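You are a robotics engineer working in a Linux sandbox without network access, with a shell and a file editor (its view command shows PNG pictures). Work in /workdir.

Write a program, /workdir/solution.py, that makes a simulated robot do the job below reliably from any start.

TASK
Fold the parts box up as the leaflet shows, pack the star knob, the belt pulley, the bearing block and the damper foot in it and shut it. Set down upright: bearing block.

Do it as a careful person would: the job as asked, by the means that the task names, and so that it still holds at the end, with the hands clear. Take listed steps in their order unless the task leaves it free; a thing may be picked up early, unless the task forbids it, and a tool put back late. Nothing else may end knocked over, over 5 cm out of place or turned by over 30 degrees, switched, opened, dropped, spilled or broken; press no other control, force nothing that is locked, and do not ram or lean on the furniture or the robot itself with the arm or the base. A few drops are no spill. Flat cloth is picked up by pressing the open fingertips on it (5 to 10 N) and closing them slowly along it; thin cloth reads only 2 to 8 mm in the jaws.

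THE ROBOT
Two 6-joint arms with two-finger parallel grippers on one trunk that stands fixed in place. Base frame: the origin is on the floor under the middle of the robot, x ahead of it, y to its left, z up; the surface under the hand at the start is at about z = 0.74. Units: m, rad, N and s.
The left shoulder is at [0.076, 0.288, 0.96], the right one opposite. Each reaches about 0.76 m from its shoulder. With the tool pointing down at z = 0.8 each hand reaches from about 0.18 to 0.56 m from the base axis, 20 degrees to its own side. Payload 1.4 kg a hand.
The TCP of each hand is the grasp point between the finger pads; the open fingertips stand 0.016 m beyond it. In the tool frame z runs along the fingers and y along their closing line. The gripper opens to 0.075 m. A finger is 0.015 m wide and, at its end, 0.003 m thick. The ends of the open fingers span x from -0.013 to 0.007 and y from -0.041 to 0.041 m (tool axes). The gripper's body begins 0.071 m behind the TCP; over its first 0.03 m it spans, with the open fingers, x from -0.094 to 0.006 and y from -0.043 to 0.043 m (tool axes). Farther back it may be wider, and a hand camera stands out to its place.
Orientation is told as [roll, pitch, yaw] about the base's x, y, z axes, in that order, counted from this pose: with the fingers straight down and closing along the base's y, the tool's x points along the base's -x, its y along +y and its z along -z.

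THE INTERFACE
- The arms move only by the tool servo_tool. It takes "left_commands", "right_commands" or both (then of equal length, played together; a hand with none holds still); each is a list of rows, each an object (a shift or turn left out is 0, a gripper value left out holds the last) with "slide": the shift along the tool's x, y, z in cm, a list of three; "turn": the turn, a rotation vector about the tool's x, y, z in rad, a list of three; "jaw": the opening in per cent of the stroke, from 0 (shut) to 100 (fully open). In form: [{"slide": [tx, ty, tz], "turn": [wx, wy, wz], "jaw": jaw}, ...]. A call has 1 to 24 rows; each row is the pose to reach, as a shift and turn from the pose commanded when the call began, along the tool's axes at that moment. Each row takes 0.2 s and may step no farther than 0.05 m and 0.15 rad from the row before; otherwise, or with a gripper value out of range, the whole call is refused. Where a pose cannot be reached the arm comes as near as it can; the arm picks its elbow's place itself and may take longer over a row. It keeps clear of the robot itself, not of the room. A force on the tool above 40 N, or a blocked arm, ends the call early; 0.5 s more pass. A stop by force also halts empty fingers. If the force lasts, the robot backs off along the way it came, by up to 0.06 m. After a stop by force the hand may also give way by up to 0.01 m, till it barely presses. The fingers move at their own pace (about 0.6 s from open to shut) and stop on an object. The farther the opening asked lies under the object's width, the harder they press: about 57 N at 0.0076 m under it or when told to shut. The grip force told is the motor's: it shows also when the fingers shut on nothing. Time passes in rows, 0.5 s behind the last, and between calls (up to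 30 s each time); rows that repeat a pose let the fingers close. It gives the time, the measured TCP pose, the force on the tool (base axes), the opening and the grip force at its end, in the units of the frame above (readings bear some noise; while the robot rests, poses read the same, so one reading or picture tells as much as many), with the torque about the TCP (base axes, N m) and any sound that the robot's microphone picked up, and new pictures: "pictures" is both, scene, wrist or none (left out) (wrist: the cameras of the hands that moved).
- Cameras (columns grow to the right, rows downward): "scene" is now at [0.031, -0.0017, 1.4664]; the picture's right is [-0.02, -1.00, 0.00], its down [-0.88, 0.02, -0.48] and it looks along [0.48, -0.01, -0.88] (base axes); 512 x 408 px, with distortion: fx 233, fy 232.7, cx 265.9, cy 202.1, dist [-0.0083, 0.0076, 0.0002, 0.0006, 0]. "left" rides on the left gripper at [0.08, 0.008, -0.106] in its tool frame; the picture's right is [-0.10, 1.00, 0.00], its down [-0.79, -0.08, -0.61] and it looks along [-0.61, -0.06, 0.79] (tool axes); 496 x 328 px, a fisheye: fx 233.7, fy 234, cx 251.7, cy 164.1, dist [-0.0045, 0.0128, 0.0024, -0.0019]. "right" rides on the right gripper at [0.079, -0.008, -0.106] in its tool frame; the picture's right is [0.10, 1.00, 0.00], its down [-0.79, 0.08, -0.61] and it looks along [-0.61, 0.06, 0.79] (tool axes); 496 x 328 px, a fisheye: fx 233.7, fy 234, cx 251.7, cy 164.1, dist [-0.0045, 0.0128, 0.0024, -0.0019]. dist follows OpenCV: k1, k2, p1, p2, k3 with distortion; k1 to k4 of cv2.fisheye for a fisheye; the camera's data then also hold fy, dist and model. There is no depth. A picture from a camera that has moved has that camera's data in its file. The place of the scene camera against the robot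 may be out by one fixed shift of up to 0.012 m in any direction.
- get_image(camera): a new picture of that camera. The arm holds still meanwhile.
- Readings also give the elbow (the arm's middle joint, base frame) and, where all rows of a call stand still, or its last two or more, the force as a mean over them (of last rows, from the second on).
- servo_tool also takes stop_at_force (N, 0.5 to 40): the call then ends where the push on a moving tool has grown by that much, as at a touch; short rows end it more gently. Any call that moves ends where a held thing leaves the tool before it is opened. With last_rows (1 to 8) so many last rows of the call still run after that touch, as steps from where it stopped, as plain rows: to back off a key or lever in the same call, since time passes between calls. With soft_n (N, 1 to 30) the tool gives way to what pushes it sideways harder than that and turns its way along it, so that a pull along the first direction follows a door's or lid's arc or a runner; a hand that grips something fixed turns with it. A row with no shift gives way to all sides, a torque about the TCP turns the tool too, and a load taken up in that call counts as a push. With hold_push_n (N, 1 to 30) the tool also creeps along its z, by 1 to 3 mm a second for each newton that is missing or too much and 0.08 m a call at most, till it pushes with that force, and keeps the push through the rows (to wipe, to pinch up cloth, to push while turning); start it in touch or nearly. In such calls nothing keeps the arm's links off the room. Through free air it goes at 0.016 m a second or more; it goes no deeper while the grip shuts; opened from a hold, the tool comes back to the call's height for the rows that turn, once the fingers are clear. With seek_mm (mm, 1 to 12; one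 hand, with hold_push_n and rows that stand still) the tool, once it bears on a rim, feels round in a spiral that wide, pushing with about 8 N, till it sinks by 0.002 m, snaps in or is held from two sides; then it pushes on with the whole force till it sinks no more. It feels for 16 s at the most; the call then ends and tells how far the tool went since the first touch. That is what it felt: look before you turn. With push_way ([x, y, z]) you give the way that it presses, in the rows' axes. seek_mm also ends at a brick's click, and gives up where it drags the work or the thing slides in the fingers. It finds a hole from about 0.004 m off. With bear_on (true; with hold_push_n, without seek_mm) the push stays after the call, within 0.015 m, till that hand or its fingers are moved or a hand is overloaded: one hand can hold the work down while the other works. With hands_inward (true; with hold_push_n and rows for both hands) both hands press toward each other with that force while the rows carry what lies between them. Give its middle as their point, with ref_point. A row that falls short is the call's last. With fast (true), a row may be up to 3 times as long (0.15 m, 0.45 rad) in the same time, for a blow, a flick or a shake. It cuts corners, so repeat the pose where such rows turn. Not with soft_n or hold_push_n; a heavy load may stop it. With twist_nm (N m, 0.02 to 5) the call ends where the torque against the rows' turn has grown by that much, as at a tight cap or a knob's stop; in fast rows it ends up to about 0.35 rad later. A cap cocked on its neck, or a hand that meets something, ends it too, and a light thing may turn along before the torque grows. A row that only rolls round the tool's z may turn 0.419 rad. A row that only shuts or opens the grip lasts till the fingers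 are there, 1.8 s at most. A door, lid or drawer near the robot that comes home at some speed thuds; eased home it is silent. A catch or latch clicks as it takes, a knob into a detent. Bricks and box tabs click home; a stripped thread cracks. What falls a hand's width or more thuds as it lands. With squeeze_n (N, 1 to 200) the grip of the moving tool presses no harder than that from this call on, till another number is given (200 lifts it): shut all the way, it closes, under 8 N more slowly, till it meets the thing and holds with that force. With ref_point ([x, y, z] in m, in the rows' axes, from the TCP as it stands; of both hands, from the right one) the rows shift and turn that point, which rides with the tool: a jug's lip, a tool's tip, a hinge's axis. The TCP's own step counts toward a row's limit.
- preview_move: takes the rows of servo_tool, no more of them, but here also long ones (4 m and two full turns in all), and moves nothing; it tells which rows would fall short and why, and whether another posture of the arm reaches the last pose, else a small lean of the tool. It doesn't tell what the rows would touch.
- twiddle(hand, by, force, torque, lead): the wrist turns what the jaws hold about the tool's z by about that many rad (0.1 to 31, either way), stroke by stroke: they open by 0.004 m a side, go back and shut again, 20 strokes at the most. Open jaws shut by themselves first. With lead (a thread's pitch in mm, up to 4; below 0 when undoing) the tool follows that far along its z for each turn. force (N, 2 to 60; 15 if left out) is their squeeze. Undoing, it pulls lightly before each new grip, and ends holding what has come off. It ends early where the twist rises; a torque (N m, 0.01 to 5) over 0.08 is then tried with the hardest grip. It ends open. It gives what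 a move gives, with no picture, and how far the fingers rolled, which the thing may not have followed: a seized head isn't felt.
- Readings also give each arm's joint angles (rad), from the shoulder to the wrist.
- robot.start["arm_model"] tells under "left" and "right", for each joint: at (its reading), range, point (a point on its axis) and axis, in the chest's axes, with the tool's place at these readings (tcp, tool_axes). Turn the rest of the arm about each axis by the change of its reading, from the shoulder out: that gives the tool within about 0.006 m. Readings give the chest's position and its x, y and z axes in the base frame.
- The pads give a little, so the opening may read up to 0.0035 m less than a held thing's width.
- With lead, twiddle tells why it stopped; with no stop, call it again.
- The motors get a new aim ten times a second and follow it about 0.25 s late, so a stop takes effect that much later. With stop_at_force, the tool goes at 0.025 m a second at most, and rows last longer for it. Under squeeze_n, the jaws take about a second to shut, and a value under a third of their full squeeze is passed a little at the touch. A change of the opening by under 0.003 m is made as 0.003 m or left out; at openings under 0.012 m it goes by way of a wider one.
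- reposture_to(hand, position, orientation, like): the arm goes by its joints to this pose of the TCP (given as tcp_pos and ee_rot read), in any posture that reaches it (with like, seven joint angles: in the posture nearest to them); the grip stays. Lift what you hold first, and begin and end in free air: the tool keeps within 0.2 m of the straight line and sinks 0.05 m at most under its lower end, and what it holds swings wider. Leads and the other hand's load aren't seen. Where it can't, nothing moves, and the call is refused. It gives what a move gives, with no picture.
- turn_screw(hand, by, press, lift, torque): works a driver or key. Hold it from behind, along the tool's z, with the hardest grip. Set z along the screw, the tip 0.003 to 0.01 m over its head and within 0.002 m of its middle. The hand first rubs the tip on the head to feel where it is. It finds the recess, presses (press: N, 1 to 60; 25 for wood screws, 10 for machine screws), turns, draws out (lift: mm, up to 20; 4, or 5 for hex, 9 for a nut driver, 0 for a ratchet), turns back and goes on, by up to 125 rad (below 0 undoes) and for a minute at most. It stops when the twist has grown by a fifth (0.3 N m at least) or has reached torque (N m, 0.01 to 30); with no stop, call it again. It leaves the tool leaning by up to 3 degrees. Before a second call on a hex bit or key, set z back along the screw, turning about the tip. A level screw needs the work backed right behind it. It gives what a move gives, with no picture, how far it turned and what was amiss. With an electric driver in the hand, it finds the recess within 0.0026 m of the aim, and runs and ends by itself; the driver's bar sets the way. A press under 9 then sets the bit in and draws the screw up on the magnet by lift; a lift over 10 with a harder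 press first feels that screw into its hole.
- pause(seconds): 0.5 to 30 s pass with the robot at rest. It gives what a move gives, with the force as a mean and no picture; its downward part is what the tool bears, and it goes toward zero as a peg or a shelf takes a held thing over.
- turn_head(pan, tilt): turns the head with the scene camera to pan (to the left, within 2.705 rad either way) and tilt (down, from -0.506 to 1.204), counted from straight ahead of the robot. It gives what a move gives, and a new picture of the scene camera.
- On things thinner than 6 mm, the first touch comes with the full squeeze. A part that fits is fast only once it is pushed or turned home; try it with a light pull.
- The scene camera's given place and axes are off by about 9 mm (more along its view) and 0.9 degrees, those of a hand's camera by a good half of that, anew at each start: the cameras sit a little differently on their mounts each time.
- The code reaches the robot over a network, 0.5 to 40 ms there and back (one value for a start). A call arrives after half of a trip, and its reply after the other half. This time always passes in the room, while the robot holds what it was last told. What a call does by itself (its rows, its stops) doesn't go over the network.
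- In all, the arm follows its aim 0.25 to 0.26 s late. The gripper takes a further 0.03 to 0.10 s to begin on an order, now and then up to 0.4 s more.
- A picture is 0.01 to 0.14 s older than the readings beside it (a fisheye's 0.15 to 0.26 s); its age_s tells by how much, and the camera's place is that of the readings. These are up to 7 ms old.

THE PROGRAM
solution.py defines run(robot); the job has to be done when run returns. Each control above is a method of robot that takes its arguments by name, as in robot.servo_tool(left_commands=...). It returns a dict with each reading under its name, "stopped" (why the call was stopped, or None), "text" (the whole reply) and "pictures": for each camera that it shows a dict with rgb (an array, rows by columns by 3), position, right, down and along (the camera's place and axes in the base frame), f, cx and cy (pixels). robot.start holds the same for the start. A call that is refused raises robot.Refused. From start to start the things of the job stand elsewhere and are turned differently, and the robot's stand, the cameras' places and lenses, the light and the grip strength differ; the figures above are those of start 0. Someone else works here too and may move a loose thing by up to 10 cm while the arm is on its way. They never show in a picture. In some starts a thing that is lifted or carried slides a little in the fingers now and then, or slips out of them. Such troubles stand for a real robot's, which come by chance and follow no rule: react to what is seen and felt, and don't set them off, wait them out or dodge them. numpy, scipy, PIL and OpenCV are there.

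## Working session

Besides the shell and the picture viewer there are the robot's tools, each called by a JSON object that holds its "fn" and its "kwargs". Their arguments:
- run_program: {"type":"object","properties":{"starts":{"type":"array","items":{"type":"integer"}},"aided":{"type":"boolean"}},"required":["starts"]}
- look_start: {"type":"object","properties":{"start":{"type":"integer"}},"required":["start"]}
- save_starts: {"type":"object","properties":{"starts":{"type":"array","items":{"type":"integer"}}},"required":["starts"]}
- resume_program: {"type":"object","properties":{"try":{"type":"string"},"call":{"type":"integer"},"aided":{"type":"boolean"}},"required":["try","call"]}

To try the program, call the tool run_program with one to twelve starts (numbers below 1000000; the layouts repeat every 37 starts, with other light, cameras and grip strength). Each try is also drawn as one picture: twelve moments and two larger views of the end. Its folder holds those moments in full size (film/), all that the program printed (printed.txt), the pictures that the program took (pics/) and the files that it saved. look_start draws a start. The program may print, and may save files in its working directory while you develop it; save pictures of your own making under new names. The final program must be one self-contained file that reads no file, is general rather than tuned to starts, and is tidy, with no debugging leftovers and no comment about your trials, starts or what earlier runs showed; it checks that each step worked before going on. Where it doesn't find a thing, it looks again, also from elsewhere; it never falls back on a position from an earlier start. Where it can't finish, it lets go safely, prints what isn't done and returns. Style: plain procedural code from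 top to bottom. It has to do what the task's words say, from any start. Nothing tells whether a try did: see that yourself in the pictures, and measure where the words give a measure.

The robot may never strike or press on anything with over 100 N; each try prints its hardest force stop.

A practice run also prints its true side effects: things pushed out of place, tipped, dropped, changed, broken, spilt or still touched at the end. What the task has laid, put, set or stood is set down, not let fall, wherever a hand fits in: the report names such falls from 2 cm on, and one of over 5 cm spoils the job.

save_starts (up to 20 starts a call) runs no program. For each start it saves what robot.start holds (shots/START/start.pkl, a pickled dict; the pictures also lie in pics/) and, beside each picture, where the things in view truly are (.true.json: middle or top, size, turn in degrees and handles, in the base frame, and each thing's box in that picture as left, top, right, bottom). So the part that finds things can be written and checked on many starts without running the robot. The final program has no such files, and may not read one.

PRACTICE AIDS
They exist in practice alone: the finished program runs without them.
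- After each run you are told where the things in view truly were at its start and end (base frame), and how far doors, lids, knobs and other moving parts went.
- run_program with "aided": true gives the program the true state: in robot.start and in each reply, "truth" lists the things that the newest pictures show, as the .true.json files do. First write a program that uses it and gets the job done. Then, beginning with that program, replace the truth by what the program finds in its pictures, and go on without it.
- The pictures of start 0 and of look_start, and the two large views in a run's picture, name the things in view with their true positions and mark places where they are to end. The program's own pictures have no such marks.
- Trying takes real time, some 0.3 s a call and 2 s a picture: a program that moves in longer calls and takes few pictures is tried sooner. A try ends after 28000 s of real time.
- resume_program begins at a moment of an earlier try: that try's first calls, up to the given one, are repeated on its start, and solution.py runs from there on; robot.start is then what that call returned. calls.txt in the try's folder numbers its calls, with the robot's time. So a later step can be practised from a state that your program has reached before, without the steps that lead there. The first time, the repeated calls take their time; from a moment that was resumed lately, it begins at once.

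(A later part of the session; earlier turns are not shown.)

```bash
cd /workdir && ls && ls exp src tools && wc -l src/*.py exp/*.py
```

```text
__pycache__
exp
pics
runs
shots
solution.py
src
start0
tools
v
exp:
e1.py
e2.py
e3.py
e4.py
e5.py
e6.py
f1.py
f2.py
g0.py
g1.py
g2.py
g3.py
g4.py
h1.py
h2.py
k0.py
k1.py
k2.py
k3.py
k4.py
k5.py
k6.py
m1.py
m2.py
m3.py
n1.py
n2.py

src:
10_motion.py
20_vision.py
30_calib.py
90_dev.py

tools:
al0.py
b.sh
cam.py
cl0.py
cl1.py
d1.py
d2.py
d3.py
d4.py
d5.py
d6.py
d7.py
d8.py
design.py
kin.py
lay2.py
layouts.py
lib.py
mont.py
plot.py
show.py
t1.py
t2.py
t3.py
t4.py
t5.py
t6.py
truth.py
  226 src/10_motion.py
  246 src/20_vision.py
  103 src/30_calib.py
   88 src/90_dev.py
   23 exp/e1.py
   16 exp/e2.py
   22 exp/e3.py
   16 exp/e4.py
   14 exp/e5.py
   19 exp/e6.py
   20 exp/f1.py
   25 exp/f2.py
   38 exp/g0.py
   26 exp/g1.py
   31 exp/g2.py
   29 exp/g3.py
    9 exp/g4.py
   14 exp/h1.py
   31 exp/h2.py
   19 exp/k0.py
    8 exp/k1.py
   30 exp/k2.py
   25 exp/k3.py
   31 exp/k4.py
   50 exp/k5.py
   26 exp/k6.py
   52 exp/m1.py
    8 exp/m2.py
   19 exp/m3.py
   18 exp/n1.py
   13 exp/n2.py
 1295 total
```

```bash
cd /workdir && cat src/10_motion.py
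```

```text
import numpy as np
import cv2
from scipy.ndimage import gaussian_filter1d
from scipy.optimize import least_squares
from scipy.spatial.transform import Rotation as Rot

SIDE = {'left': 1, 'right': -1}
OTHER = {'left': 'right', 'right': 'left'}
TABLE = 740.0
DOWN = np.diag([-1.0, 1.0, -1.0])
LIMITS = np.array([[-2.583, 3.019], [-1.535, 2.059], [0.035, 3.054], [-1.535, 1.535], [0.035, 3.106], [-2.059, 2.059]])
STIFFNESS = np.array([270.0, 330, 280, 20, 22, 10])
FRICTION = np.radians([0.05, 0.2, 0.12, 0.25, 0.29, 0.29])
S = {}


class Trouble(Exception):
    """A step could not be brought about."""


# ---------------------------------------------------------------- geometry

def vec(*a):
    return np.array(a, float)


def norm(v):
    return np.linalg.norm(v, axis=-1)


def unit(v):
    return np.asarray(v, float) / norm(v)[..., None]


def sin(a):
    return np.sin(np.radians(a))


def cos(a):
    return np.cos(np.radians(a))


def wrap(a):
    return (a + 180) % 360 - 180


def rx(a):
    return np.array([[1, 0, 0], [0, cos(a), -sin(a)], [0, sin(a), cos(a)]])


def ry(a):
    return np.array([[cos(a), 0, sin(a)], [0, 1, 0], [-sin(a), 0, cos(a)]])


def rz(a):
    return np.array([[cos(a), -sin(a), 0], [sin(a), cos(a), 0], [0, 0, 1]])


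def turn(v):
    return cv2.Rodrigues(np.asarray(v, float))[0]


def turn_of(R):
    return Rot.from_matrix(R).as_rotvec()


# ---------------------------------------------------------------- arms

def pose_for(hand, q):
    """Tool pose for joint angles (rad)."""
    s, d = SIDE[hand], np.degrees(q)
    base, pitch = rz(-s * d[0]), d[1] + d[2] + d[3]
    wrist = vec(20, 0, 0) + ry(d[1]) @ vec(0, 0, 264) + ry(d[1] + d[2]) @ vec(-60, 0, 245) + ry(pitch) @ vec(0, 0, 74)
    R = base @ ry(pitch) @ rx(s * (90 - d[4])) @ rz(-s * d[5])
    return vec(60, 300 * s, 960) + base @ wrist + R @ vec(44, 0, 166.3), R


def joints_for(hand, p, R):
    """Joint angles for a tool pose, and their least distance from a limit (below 0: out of reach)."""
    s = SIDE[hand]
    w = p - R @ vec(44, 0, 166.3) - vec(60, 300 * s, 960)
    az = np.arctan2(w[1], w[0])
    L = rz(-np.degrees(az)) @ R
    z = L[:, 2]
    ph = np.arctan2(z[0], z[2]) % (2 * np.pi)
    a, b = np.hypot(w[0], w[1]) - 20 - 74 * np.sin(ph), w[2] - 74 * np.cos(ph)
    l1, l2, d = 264, np.hypot(245, 60), np.hypot(a, b)
    e = np.arccos(np.clip((d * d - l1 * l1 - l2 * l2) / (2 * l1 * l2), -1, 1))
    q2 = np.arctan2(a, b) - np.arctan2(l2 * np.sin(e), l1 + l2 * np.cos(e))
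    q3 = e + np.arctan2(60, 245)
    x0 = vec(np.cos(ph), 0, -np.sin(ph))
    q = vec(-s * az, q2, q3, ph - q2 - q3, np.arccos(np.clip(-s * z[1], -1, 1)), s * np.arctan2(L[:, 1] @ x0, L[:, 0] @ x0))
    return q, min((q - LIMITS[:, 0]).min(), (LIMITS[:, 1] - q).min(), (l1 + l2 - d) / 100)


def true_pose(hand, q, cal):
    """Where the tool really is when the motors read q; cal holds joint offsets and a shift of the arm's foot."""
    p, R = pose_for(hand, q + np.radians(cal[:6]))
    return p + cal[6:9], R


def motor_joints(hand, p, R):
    """What the motors have to read so that the tool really is at p, R, and the least distance from a limit."""
    cal = S['cal'][hand]
    q, room = joints_for(hand, p - cal[6:9], R)
    q = q - np.radians(cal[:6])
    return q, min((q - LIMITS[:, 0]).min(), (LIMITS[:, 1] - q).min(), room + 0.05)


def give(hand, q, load):
    """How far the soft joints yield when the tool exerts a load (force in N, torque about the TCP in N mm)."""
    if not load.any():
        return np.zeros(6)
    p, R = pose_for(hand, q)
    moved = [pose_for(hand, q + step) for step in np.eye(6) * 1e-4]
    return vec(*[np.r_[a - p, (A @ R.T)[[2, 0, 1], [1, 2, 0]]] @ load for a, A in moved]) * 10 / STIFFNESS


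def call(name, **args):
    reply = getattr(S['robot'], name)(**args)
    if 'left_tcp_pos' in reply:
        S['read'] = reply
    S['reply'] = reply
    return reply


def read_pose(hand):
    r = S['read']
    return vec(*r[hand + '_tcp_pos']) * 1000, Rot.from_euler('xyz', r[hand + '_ee_rot']).as_matrix() @ DOWN


def read_joints(hand):
    return joints_for(hand, *read_pose(hand))[0]


def where(hand):
    return true_pose(hand, read_joints(hand), S['cal'][hand])


def aim(hand):
    return true_pose(hand, S['aim'][hand], S['cal'][hand])


def gap(hand):
    return S['read'][hand + '_finger_gap'] * 1000


def force(hand):
    return vec(*S['read'][hand + '_wrist_force'])


def rest_at(hand, q):
    S['aim'][hand], S['sent'][hand], S['load'][hand], S['trim'][hand] = q, pose_for(hand, q), np.zeros(6), np.zeros(6)


def begin(robot):
    S.clear()
    S.update(robot=robot, reply=robot.start, read=robot.start, views=[], touches=[])
    S.update({key: {} for key in ('aim', 'sent', 'load', 'trim', 'lag', 'jaw', 'cal', 'tips')})
    for hand in SIDE:
        rest_at(hand, read_joints(hand))
        S['jaw'][hand], S['cal'][hand], S['tips'][hand], S['lag'][hand] = gap(hand), np.zeros(15), [], np.zeros(6)


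def jump(hand, p, R):
    """Go through free air to a pose, by the joints."""
    q = motor_joints(hand, p, R)[0]
    p, R = pose_for(hand, q)
    call('reposture_to', hand=hand, position=(p / 1000).tolist(), orientation=Rot.from_matrix(R @ DOWN).as_euler('xyz').tolist())
    rest_at(hand, q)


def command(hand, p, R, opening, load):
    """The pose to send so that the tool, in spite of friction and softness, is at p, R and exerts the load."""
    q = motor_joints(hand, p, R)[0]
    S['lag'][hand] = np.clip(S['lag'][hand] + q - S['aim'][hand], -FRICTION, FRICTION)
    S['aim'][hand], S['jaw'][hand], S['load'][hand] = q, opening, load
    return (*pose_for(hand, q + give(hand, q, load) + S['lag'][hand] + S['trim'][hand]), opening)


def move(left=None, right=None, step=30, **options):
    """Play lists of poses (position, rotation, opening, load; None: unchanged); pose i of both lists is reached together."""
    ways = {h: w for h, w in (('left', left), ('right', right)) if w}
    rows = {h: [] for h in ways}
    last = {h: (*aim(h), S['jaw'][h], S['load'][h]) for h in ways}
    for i in range(max(len(w) for w in ways.values())):
        goal = {h: [old if new is None else new for new, old in zip(w[min(i, len(w) - 1)], last[h])] for h, w in ways.items()}
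        n = 1
        for h in ways:
            (p0, R0, _, f0), (p1, R1, _, f1) = last[h], goal[h]
            far, angle, load = norm(p1 - p0), norm(turn_of(R0.T @ R1)), norm(f1[:3] - f0[:3])
            n = max(n, int(np.ceil(max(far / step, (far + 5 * load) / 42, (angle + 0.015 * load) / 0.125) - 1e-3)))
        for h in ways:
            (p0, R0, j0, f0), (p1, R1, j1, f1) = last[h], goal[h]
            w = turn_of(R0.T @ R1)
            rows[h] += [(p0 + (p1 - p0) * t, R0 @ turn(w * t), j0 + (j1 - j0) * t, f0 + (f1 - f0) * t) for t in np.arange(1, n + 1) / n]
        last = goal
    for first in range(0, len(next(iter(rows.values()))), 24):
        args = dict(options)
        for h in ways:
            p0, R0 = S['sent'][h]
            part = [command(h, *row) for row in rows[h][first:first + 24]]
            args[h + '_commands'] = [{'slide': (R0.T @ (p - p0) / 10).tolist(), 'turn': turn_of(R0.T @ R).tolist(),
                                      'jaw': float(np.clip(j / 0.75, 0, 100))} for p, R, j in part]
            S['sent'][h] = part[-1][:2]
        reply = call('servo_tool', **args)
        halted = [h for h in ways if reply['stopped'] or h + ' hand out of reach' in reply['text']]
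        for h in halted:
            rest_at(h, read_joints(h))
        if halted:
            return False
    return True


def go(hand, *way, **options):
    return move(**{hand: list(way)}, **options)


def settle(*hands, **options):
    """In free air: take out what the joints still lack of their aim."""
    for hand in hands:
        S['trim'][hand] = np.clip(S['trim'][hand] + S['aim'][hand] - read_joints(hand), -0.015, 0.015)
    return move(**{hand: [STAY] for hand in hands}, **options)


STAY = (None, None, None, None)
```

```bash
cd /workdir && cat src/20_vision.py src/30_calib.py src/90_dev.py
```

```text
# ---------------------------------------------------------------- the box
# Box frame: origin on the table under the middle of the floor, X to the box's right, Y toward the lid.

def make_panels():
    """name: (parent, point on the hinge, way the panel runs from it, outline starting and ending at the hinge)."""
    panels = {
        'floor': (None, (0, 0), (0, 1), [(-86.5, -71.6), (86.5, -71.6), (86.5, 71.6), (-86.5, 71.6)]),
        'front': ('floor', (0, -71.6), (0, -1), [(-86.8, -71.6), (-86.8, -114.7), (86.8, -114.7), (86.8, -71.6)]),
        'rim': ('front', (0, -114.7), (0, -1), [(-83, -114.7), (-83, -121.5), (83, -121.5), (83, -114.7)]),
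        'inner': ('rim', (0, -121.5), (0, -1), [(-83, -121.5), (-82, -162), (-66, -162), (-64, -165), (-32, -165), (-30, -162),
                                                (30, -162), (32, -165), (64, -165), (66, -162), (82, -162), (83, -121.5)]),
        'back': ('floor', (0, 71.6), (0, 1), [(86.5, 71.6), (86.5, 114.8), (-86.5, 114.8), (-86.5, 71.6)]),
        'lid': ('back', (0, 114.8), (0, 1), [(81.7, 114.8), (81.7, 247.1), (-81.7, 247.1), (-81.7, 114.8)]),
        'flap': ('lid', (0, 247.1), (0, 1), [(77, 247.1), (65.5, 282), (-65.5, 282), (-77, 247.1)]),
    }
    right = {
        'side': ('floor', (86.5, 0), (1, 0), [(86.5, -68.2), (129.5, -68.2), (129.5, 68.2), (86.5, 68.2)]),
        'front ear': ('side', (108, -68.2), (0, -1), [(90.3, -68.2), (90.3, -123.5), (118, -123.5), (127.5, -104), (127.5, -68.2)]),
        'back ear': ('side', (108, 68.2), (0, 1), [(127.5, 68.2), (127.5, 100), (118, 118), (90.3, 118), (90.3, 68.2)]),
        'wing': ('lid', (81.7, 180), (1, 0), [(81.7, 122), (94, 127), (106, 141), (116.5, 160), (116.5, 226), (81.7, 241)]),
    }
    for word, s in (('right ', 1), ('left ', -1)):
        for name, (parent, at, way, outline) in right.items():
            panels[word + name] = (word + parent if parent == 'side' else parent, (s * at[0], at[1]), (s * way[0], way[1]),
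                                   [(s * x, y) for x, y in outline][::s])
    return panels


PANELS = make_panels()
UP = vec(0, 0, 1)


def frames(folds):
    """Per panel the turn and shift that take points of the flat blank to their folded place."""
    out = {}
    for name, (parent, at, way, _) in PANELS.items():
        R, t = out.get(parent, (np.eye(3), np.zeros(3)))
        own, pivot = turn(np.cross(vec(*way, 0), UP) * np.radians(folds.get(name, 0))), vec(*at, 1.5)
        out[name] = R @ own, t + R @ (pivot - own @ pivot)
    return out


def make_marks():
    """Short pieces of the dark lines on the blank: (panel, kind, middle, direction, half length)."""
    lines = []
    for name, (parent, at, way, outline) in PANELS.items():
        hinges = [(vec(*p[1]), vec(*p[2])) for p in PANELS.values() if p[0] == name]
        if parent:
            a, b = vec(*outline[0], 3), vec(*outline[-1], 3)
            if name not in ('rim', 'inner'):
                lines.append((name, 'crease', a + unit(b - a) * 6, b - unit(b - a) * 6))
            for a, b in zip(np.array(outline[:-1]), np.array(outline[1:])):
                if norm(b - a) > 12 and not any(abs((a - h) @ w) + abs((b - h) @ w) < 0.1 for h, w in hinges):
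                    lines.append((name, 'edge', vec(*a, 1.5), vec(*b, 1.5)))
    for s in (1, -1):
        lines.append(('floor', 'slot', vec(33 * s, -64.6, 2.2), vec(64 * s, -64.6, 2.2)))
    marks = []
    for name, kind, a, b in lines:
        n = max(1, round(norm(b - a) / 16))
        marks += [(name, kind, a + (b - a) * (i + 0.5) / n, unit(b - a), norm(b - a) / n / 2) for i in range(n)]
    return [np.array(column) for column in zip(*marks)]


MARKS = make_marks()


def hidden(points, eye, placed):
    """Which points lie behind some panel, seen from the eye."""
    out = np.zeros(len(points), bool)
    for name, (R, t) in placed.items():
        a, e = (points - t) @ R, (eye - t) @ R
        outline = np.array(PANELS[name][3], float)
        way = unit(np.roll(outline, -1, 0) - outline)
        if name == 'inner':
            outline, way = outline[[0, 1, 10, 11]], unit(outline[[1, 10, 11, 0]] - outline[[0, 1, 10, 11]])
        for face in (0.0, 3.0):
            share = (face - a[:, 2]) / (e[2] - a[:, 2] + 1e-9)
            hit = (a + (e - a) * share[:, None])[:, None, :2] - outline
            within = (way[:, 0] * hit[..., 1] - way[:, 1] * hit[..., 0] > -1).all(1)
            out |= within & (share * norm(e - a) > 5) & (share < 1)
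    return out


def visible_marks(folds, eye, skip=()):
    """The marks to be expected from the eye: their numbers, middles and directions."""
    placed = frames(folds)
    names, kinds, middle, way, _ = MARKS
    R, t = np.array([placed[n][0] for n in names]), np.array([placed[n][1] for n in names])
    m, d, up = np.einsum('nij,nj->ni', R, middle) + t, np.einsum('nij,nj->ni', R, way), R[:, :, 2]
    look = unit(eye - m)
    flat = np.array([abs(folds.get(n, 0)) < 12 for n in names])
    good = np.where(kinds == 'edge', (np.cross(d, up) * look).sum(1) > 0.22, flat & ((up * look).sum(1) > 0.3))
    good &= ~hidden(m, eye, placed) & ~np.isin(names, list(skip)) & (abs((d * look).sum(1)) < 0.93)
    return np.nonzero(good)[0], m[good], d[good]


# ---------------------------------------------------------------- cameras

def camera_of(pic):
    return pic['position'] * 1000, np.stack([pic['right'], pic['down'], pic['along']], 1)


def project(pic, cam, points):
    q = (points - cam[0]) @ cam[1]
    x, y, z, k = q[..., 0], q[..., 1], q[..., 2], pic['dist']
    if pic['model'] == 'fisheye':
        r = np.hypot(x, y) + 1e-9
        t = np.arctan2(r, z)
        t2 = np.minimum(t * t, 2.5)
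        d = t * (1 + t2 * (k[0] + t2 * (k[1] + t2 * (k[2] + t2 * k[3])))) / r
        a, b = x * d, y * d
    else:
        x, y = x / np.maximum(z, 1), y / np.maximum(z, 1)
        r2 = np.minimum(x * x + y * y, 4)
        d = 1 + r2 * (k[0] + r2 * (k[1] + r2 * k[4]))
        a = x * d + 2 * k[2] * x * y + k[3] * (r2 + 2 * x * x)
        b = y * d + k[2] * (r2 + 2 * y * y) + 2 * k[3] * x * y
    return np.stack([pic['f'] * a + pic['cx'], pic['fy'] * b + pic['cy']], -1)


def sample(image, uv, how=cv2.INTER_LINEAR):
    flat = uv.reshape(uv.shape[0], -1, 2).astype(np.float32)
    return cv2.remap(image, flat[..., 0], flat[..., 1], how).reshape(uv.shape[:-1] + image.shape[2:])


def prepare(pic):
    """Add the log brightness and a mask of what may be card or table (not gripper, robot or lens rim)."""
    if 'light' not in pic:
        rgb = pic['rgb'].astype(np.float32)
        soft = cv2.GaussianBlur(rgb, (0, 0), 0.8)
        level = np.percentile(soft[..., 0], 75)
        warm = (soft[..., 0] - soft[..., 2] > 0.16 * soft[..., 0]) & (soft[..., 0] > 0.3 * level)
        warm = cv2.morphologyEx(warm.astype(np.uint8), cv2.MORPH_CLOSE, cv2.getStructuringElement(cv2.MORPH_ELLIPSE, (9, 9)))
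        pic['light'] = np.log(np.maximum(rgb.mean(2), 0.25 * level))
        pic['free'] = cv2.erode(warm, np.ones((3, 3), np.uint8), borderValue=0)
    return pic


def find_marks(pic, cam, folds, reach, skip=()):
    """Search across each expected mark, up to reach mm, for a dark line. Gives numbers, picture points and normals."""
    ids, m, d = visible_marks(folds, cam[0], skip)
    centre = project(pic, cam, m)
    inside = sample(pic['free'], centre[None], cv2.INTER_NEAREST)[0] > 0 if len(ids) else np.zeros(0, bool)
    ids, m, d, centre = ids[inside], m[inside], d[inside], centre[inside]
    if not len(ids):
        return ids, centre, centre, 0
    along = project(pic, cam, m[:, None] + d[:, None] * (MARKS[4][ids, None] * np.linspace(-0.9, 0.9, 11))[..., None])
    normal = unit((along[:, -1] - along[:, 0])[:, ::-1] * [-1, 1])
    pixel = np.clip(pic['f'] / norm(m - cam[0]), 0.55, 2.0)
    steps = np.arange(-2 * reach - 12, 2 * reach + 13) / 2
    uv = along[:, None] + steps[None, :, None, None] * (normal * pixel[:, None])[:, None, None]
    profile = sample(pic['light'], uv).mean(2)
    free = cv2.erode(sample(pic['free'], uv, cv2.INTER_NEAREST).min(2), np.ones((1, 13), np.uint8))
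    ridge = gaussian_filter1d(profile, 3.0, axis=1, order=2, mode='nearest') * 9
    crease = (MARKS[1][ids] == 'crease')[:, None]
    slope = abs(gaussian_filter1d(profile, 3.0, axis=1, order=1, mode='nearest')) * 3
    worth = np.where(crease, np.minimum(ridge, 0.07 - ridge), ridge - 0.012) - 0.4 * slope
    peak = (ridge > np.roll(ridge, 1, 1)) & (ridge >= np.roll(ridge, -1, 1)) & (free > 0) & (abs(steps) <= reach)
    worth = np.where(peak, worth * np.exp(-0.5 * (steps / reach) ** 2), 0)
    i, j = np.arange(len(ids)), np.clip(worth.argmax(1), 1, len(steps) - 2)
    a, b, c = ridge[i, j - 1], ridge[i, j], ridge[i, j + 1]
    offset = steps[j] + 0.25 * (a - c) / np.minimum(a - 2 * b + c, -1e-9)
    good = worth[i, j] > 0.004
    return ids[good], (centre + normal * (offset * pixel)[:, None])[good], normal[good], len(ids)


def mark_places(folds, ids):
    placed, out = frames(folds), np.zeros((len(ids), 3))
    for name in set(MARKS[0][ids]):
        own = MARKS[0][ids] == name
        out[own] = MARKS[2][ids[own]] @ placed[name][0].T + placed[name][1]
    return out


def top_view_ridges(pic, cam, xs, ys):
    """The picture laid onto the card's plane: second derivatives of the brightness (xx, xy, yy) and where they are valid."""
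    X, Y = np.meshgrid(xs, ys)
    uv = project(pic, cam, np.stack([X, Y, 0 * X + 2.5], -1))
    light = cv2.GaussianBlur(sample(pic['light'], uv), (0, 0), 1.0)
    free = cv2.erode(sample(pic['free'], uv, cv2.INTER_NEAREST), np.ones((5, 5), np.uint8))
    return [cv2.Sobel(light, cv2.CV_32F, i, 2 - i) * free / 4 for i in (2, 1, 0)], free


def shift_search(pic, cam, folds, spread):
    """A camera place, within spread mm and a few degrees of cam, from which the flat marks lie on dark lines."""
    ids, m, d = visible_marks(folds, cam[0])
    low = m[:, 2] < 4
    ids, m, d = ids[low], m[low], d[low]
    n, best = int(spread / 2), (-1, cam)
    xs, ys = np.arange(-140 - 2 * n, 141 + 2 * n, 2.0), np.arange(-170 - 2 * n, 291 + 2 * n, 2.0)
    templates = np.zeros((2, 231, 141), np.float32)
    for mid, way, half in zip(m, d, MARKS[4][ids]):
        if abs(way[:2]).max() > 0.99:
            a, b = [tuple(np.round((mid[:2] + way[:2] * half * s + [140, 170]) / 2).astype(int)) for s in (1, -1)]
            cv2.line(templates[int(abs(way[0]) > 0.5)], a, b, 1, 1)
    templates = [cv2.GaussianBlur(t, (0, 0), 1.2) for t in templates]
    for yaw in np.arange(-4, 5) * spread / 25:
        for scale in 1 + np.arange(-2, 3) * spread / 1500:
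            tried = rz(yaw) @ cam[0] * [1, 1, scale], rz(yaw) @ cam[1]
            (xx, _, yy), _ = top_view_ridges(pic, tried, xs, ys)
            ridges = cv2.blur(xx, (1, 7)), cv2.blur(yy, (7, 1))
            score = sum(cv2.matchTemplate(np.clip(r, -0.004, 0.016), t, cv2.TM_CCORR) for r, t in zip(ridges, templates))
            row, column = np.unravel_index(score.argmax(), score.shape)
            if score.max() > best[0]:
                best = score.max(), (tried[0] - vec(column - n, row - n, 0) * 2, tried[1])
    return best[1]


def fit_view(pic, cam, folds, reach, slack, loose=(), skip=()):
    """Fit the camera's place in the box frame, and the loose folds, to the dark lines in a picture.

    slack is how far (mm, degrees) cam may be off. Gives a dict with the camera, the folds and how well they are known.
    """
    prepare(pic)
    pivot = cam[0] + cam[1][:, 2] * 150
    scale = vec(*[slack[0]] * 3, *[slack[1]] * 3, *[10] * len(loose))

    def unpack(x):
        R = turn(np.radians(x[3:6]))
        return (pivot + R @ (cam[0] - pivot) + x[:3], R @ cam[1]), {**folds, **{n: folds.get(n, 0) + a for n, a in zip(loose, x[6:])}}

    x = np.zeros(len(scale))
    for far in [r for r in (12, 10, 8, 6, 5, 4, 3, 3, 2) if r <= reach]:
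        ids, uv, normal, expected = find_marks(pic, *unpack(x), far, skip)
        if len(ids) < 6:
            return {'cam': cam, 'folds': folds, 'count': 0, 'share': 0, 'seen': {}}
        noise = max(1, far / 3) * np.hypot(0.25, 0.35 * pic['f'] / norm(mark_places(folds, ids) - cam[0]))
        fixed = mark_places(folds, ids)

        def misses(x):
            c, f = unpack(x)
            return ((project(pic, c, mark_places(f, ids) if loose else fixed) - uv) * normal).sum(1) / noise

        for _ in range(4):
            e = misses(x)
            J = np.stack([(misses(x + step) - e) / 0.01 for step in np.eye(len(x)) * 0.01], 1)
            w = 1 / (1 + e * e / 2)
            info = J.T @ (J * w[:, None])
            x = x - np.linalg.solve(info + np.diag(scale ** -2), J.T @ (w * e) + x / scale ** 2)
    agree = abs(misses(x)) < 2
    c, f = unpack(x)
    cov = np.linalg.inv(info + np.diag((scale * 10) ** -2))
    return {'cam': c, 'folds': f, 'pivot': pivot + x[:3], 'cov': cov[:6, :6], 'count': int(agree.sum()), 'share': agree.sum() / expected,
            'seen': {n: int((MARKS[0][ids[agree]] == n).sum()) for n in PANELS}}


# ---------------------------------------------------------------- calibration
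# Per arm: six joint offsets (degrees), the shift of its foot, and the shift and turn of its camera.

CAL_SPREAD = vec(1.0, 1.5, 1.5, 3, 2.5, 2.5, 3, 2, 1, 8, 4, 12, 0.4, 0.4, 0.4)


def box_frame(box):
    return vec(box[0], box[1], TABLE), rz(box[2])


def mounted(mount, cal):
    return mount[0] + cal[9:12], turn(np.radians(cal[12:15])) @ mount[1]


def expected_camera(view, cal, box):
    """The place of a hand's camera in the box frame."""
    (p, R), (m, M), (c, B) = true_pose(view['hand'], view['q'], cal), mounted(view['mount'], cal), box_frame(box)
    return B.T @ (p + R @ m - c), B.T @ R @ M


def view_of(hand, pic):
    (p, R), (c, C) = read_pose(hand), camera_of(pic)
    return {'hand': hand, 'pic': pic, 'q': joints_for(hand, p, R)[0], 'mount': (R.T @ (c - p), R.T @ C), 'gap': gap(hand)}


def tip_points(opening):
    return np.array([[TIP[0], s * (opening / 2 + TIP[1]), TIP[2]] for s in (-1, 1)])


TIP = (6.0, 2.6, 16.0)


def note_fingertips(view):
    """Find the two open fingertips in a hand's picture; they tell where its camera sits."""
    pic, found = view['pic'], []
    for u, v in project(pic, view['mount'], tip_points(view['gap'])):
        x0, y0 = int(u) - 32, int(v) - 30
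        patch = cv2.resize(pic['rgb'][y0:y0 + 70, x0:x0 + 64, 0].astype(np.float32), None, fx=4, fy=4, interpolation=cv2.INTER_CUBIC)
        dark, bright = np.percentile(patch, [2, 70])
        labels = cv2.connectedComponents((patch < (dark + bright) / 2).astype(np.uint8))[1]
        lowest = labels[-1][labels[-1] > 0]
        if bright < 2 * dark or not len(lowest):
            return
        rows, columns = np.nonzero(labels == np.bincount(lowest).argmax())
        end = (rows > rows.min() + 4) & (rows < rows.min() + 16)
        if rows.min() < 8 or not 20 < end.sum() < 350 or np.ptp(columns[end]) > 40:
            return
        found.append([x0 + (columns[end].mean() + 0.5) / 4 - 0.5, y0 + (rows.min() + 0.5) / 4 - 0.5])
    S['tips'][view['hand']].append((view, np.array(found)))


def view_misses(view, cal, box):
    """How far a fitted camera lies from the expected one, in units of what it may."""
    (p, R), fit = expected_camera(view, cal, box), view['fit']
    D = R @ fit['cam'][1].T
    shift = p + D @ (fit['pivot'] - fit['cam'][0]) - fit['pivot']
    return view['weight'] @ np.r_[shift, np.degrees(cv2.Rodrigues(D)[0].ravel())]


def keep_view(view):
    """File a fitted view under the box's present place."""
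    cov = view['fit']['cov'] + np.diag(vec(0.8, 0.8, 0.6, 0.25, 0.25, 0.25) ** 2)
    view['weight'], view['place'] = np.linalg.inv(np.linalg.cholesky(cov)), len(S['places']) - 1
    S['views'].append(view)


def calibrate():
    """Fit both arms' errors and the box's places to all views, fingertips and touches."""
    def unpack(x):
        return {'left': x[:15], 'right': x[15:30]}, x[30:].reshape(-1, 3)

    def terms():
        own = {'left': np.arange(15), 'right': np.arange(15, 30)}
        for view in S['views']:
            yield np.r_[own[view['hand']], 30 + 3 * view['place'] + np.arange(3)], lambda y, v=view: view_misses(v, y[:15], y[15:])
        for hand in SIDE:
            for view, uv in S['tips'][hand][-8:]:
                yield own[hand], lambda y, v=view, uv=uv: (project(v['pic'], mounted(v['mount'], y), tip_points(v['gap'])) - uv).ravel() / 1.2
        for hand, q, corners, height in S['touches']:
            def low(y, hand=hand, q=q, corners=corners, height=height):
                p, R = true_pose(hand, q, y)
                return vec((p[2] + (corners @ R[2]).min() - height) / 0.7)
            yield own[hand], low

    x = np.r_[S['cal']['left'], S['cal']['right'], np.ravel(S['places'])]
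    centre = np.r_[np.zeros(30), x[30:]]
    spread = np.r_[CAL_SPREAD, CAL_SPREAD, [30, 30, 10] * len(S['places'])]
    for rounds in range(6):
        H, g = np.diag(spread ** -2.0), (x - centre) / spread ** 2
        for ids, misses in terms():
            e = misses(x[ids])
            J = np.stack([(misses(x[ids] + step) - e) / 0.01 for step in np.eye(len(ids)) * 0.01], 1)
            w = 1 / (1 + (e @ e) / len(e) / (4 if rounds > 1 else 100))
            H[np.ix_(ids, ids)] += w * J.T @ J
            g[ids] += w * J.T @ e
        change = np.linalg.solve(H, g)
        x = x - change
        if rounds > 1 and abs(change).max() < 0.1:
            break
    S['cal'], places = unpack(x)
    S['places'] = list(places)


# ---- dev only
import pickle
np.set_printoptions(precision=1, suppress=True, linewidth=170)
SHORT={'parts box '+k:v for k,v in {'right side':'RS','left side':'LS','right front ear':'RFE','left front ear':'LFE','right back ear':'RBE','left back ear':'LBE','front wall':'FW','wall top':'WT','inner wall':'IW','back wall':'BW','lid':'LID','lid flap':'FL','left lid wing':'LW','right lid wing':'RW'}.items()}
def T():
    return {t['name']:t for t in S['reply'].get('truth',[])}
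def tbox():
    b=T()['parts box']; a=np.radians(b['yaw'])
    ys=[(np.arctan2(t['axis'][1],t['axis'][0])-a+np.pi/4)%(np.pi/2)-np.pi/4 for n,t in T().items() if SHORT.get(n) in('RS','LS','FW','BW')]
    return vec(b['centre'][0]*1000,b['centre'][1]*1000,np.degrees(a+(np.mean(ys) if ys else 0)))+S.get('err',0)
def ts():
    t=T(); b=t.get('parts box')
    s=f"[{b['centre'][0]*1000:.0f} {b['centre'][1]*1000:.0f} {b['yaw']:.0f}"+(f" z{b['centre'][2]*1000:.0f} t{b['tilt']}" if b['tilt'] else '')+'] ' if b else ''
    return s+' '.join(f"{v}{t[k]['now']:.0f}" for k,v in SHORT.items() if k in t and abs(t[k]['now'])>0.4)
def hs(h):
    p,R=where(h); a,A=aim(h); B=rz(S['places'][-1][2])
    return f"{h[0]} e{B.T@(p-a)} F{np.round(B.T@force(h)).astype(int)} g{gap(h):.0f}"
def log(tag,*hands):
    snd=[f'{k}:{v}' for k,v in S['reply'].items() if 'sound' in k or 'hear' in k]
    i=S['reply'].get('text','').find('out of reach')
    if i>=0: snd.append('SHORT:'+S['reply']['text'][i-11:i]+S['reply']['text'][i+48:i+125])
    print(tag,*[hs(h) for h in hands],ts(),*snd,'STOP:'+S['reply']['stopped'][:90] if S['reply'].get('stopped') else '')
REC=[]
def rec(cam,tag=''):
    r=S['reply']; p=r['pictures'][cam]
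    REC.append(dict(cam=cam,tag=tag,pic={k:v for k,v in p.items() if k not in('light','free')},read={k:v for k,v in S['read'].items() if k not in('pictures','text','truth')},truth=T(),cal=dict(S['cal']),box=S['places'][-1].copy()))
def dump():
    pickle.dump(REC,open('rec.pkl','wb'))
def dev_begin(robot,n):
    begin(robot)
    S['cal'],S['err']=pickle.load(open(f'/workdir/v/cal{n}.pkl','rb'))
    if 'parts box' not in T(): call('get_image',camera='scene')
    S['places']=[tbox()]
def P(pt,R,f=(0,0,16),jaw=None,push=(0,0,0)):
    c,B=box_frame(S['places'][-1]); R=B@R@DOWN; F=B@vec(*push)
    return (c+B@vec(*pt)-R@vec(*f),R,jaw,np.r_[F,np.cross(R@vec(*f),F)])
def tip(h,f=(0,0,16)):
    c,B=box_frame(S['places'][-1]); p,R=where(h)
    return B.T@(p+R@vec(*f)-c)
def park(h):
    go(h,(vec(250,400*SIDE[h],970),DOWN,None,np.zeros(6)))
def lean(toward,by,yaw):
    return rz(toward)@ry(by)@rz(yaw-toward)
def dev_start(robot,n,cal=None):
    dev_begin(robot,n)
    for h in SIDE: jump(h,*where(h))
def look():
    call('get_image',camera='scene'); S['places']=[tbox()]
def ang(n):
    t=T().get('parts box '+n); return t['now'] if t else None
def finger_points(opening, which):
    h,u,v=[a.ravel() for a in np.meshgrid(np.arange(0,72,1.5),np.linspace(0,1,8),[0,1])]
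    return np.vstack([np.stack([6-u*(13+h),s*(opening/2+v*(2.6+0.27*h)),16-h],1) for s in which])
def within(name,pts,slack=0):
    o=np.array(PANELS[name][3],float)
    if name=='inner': o=o[[0,1,10,11]]
    way=unit(np.roll(o,-1,0)-o); d=pts[:,None,:2]-o
    return (way[:,0]*d[...,1]-way[:,1]*d[...,0]>-slack).all(1)
def against(name,folds,spot,R,opening=0,finger=0,push=0,off=0):
    Rp,t=frames(folds)[name]; f=vec(0,finger*opening/2,16)
    pts=(finger_points(opening,[finger] if finger else [-1,1])-f)@(R@DOWN).T@Rp+vec(*spot,0)
    depth=pts[within(name,pts),2].max()
    return P(t+Rp@vec(*spot,-depth-off),R,f,opening,Rp[:,2]*push)
def corner(R,y=0):
    return min(((6,y,16),(-7,y,16)),key=lambda f:(R@DOWN@f)[2])
def via(h,pose):
    p,R=aim(h); go(h,(vec(*p[:2],max(p[2],860)),None,None,np.zeros(6)))
    jump(h,*pose[:2])
def swung(pose,about,Q,shift=(0,0,0),push=None):
    c,B=box_frame(S['places'][-1]); o=c+B@vec(*about); W=B@Q@B.T
    return (o+W@(pose[0]-o)+B@vec(*shift),W@pose[1],None,pose[3] if push is None else np.r_[B@vec(*push),0,0,0])
_move=move
def move(*a,**k):
    ok=_move(*a,**k)
    if not ok and not S.get('lax') and 'stop_at_force' not in k:
        log('HALT'); raise Trouble('halt')
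    return ok
_call=call
def call(name,**a):
    r=_call(name,**a)
    for l in r.get('text','').splitlines():
        if any(w in l.lower() for w in ('click','sound','heard','thud','micro')): print('  SOUND',l[:120])
    return r
def grip(name,folds,spot,heading,flip,opening=None,off=0,cock=0):
    Rp,t=frames(folds)[name]; z=vec(cos(heading),sin(heading),0); y=vec(0,0,flip)
    return P(t+Rp@vec(*spot,1.5+off),Rp@np.stack([np.cross(y,z),y,z],1)@rx(cock)@DOWN,(0,0,0),opening)
```

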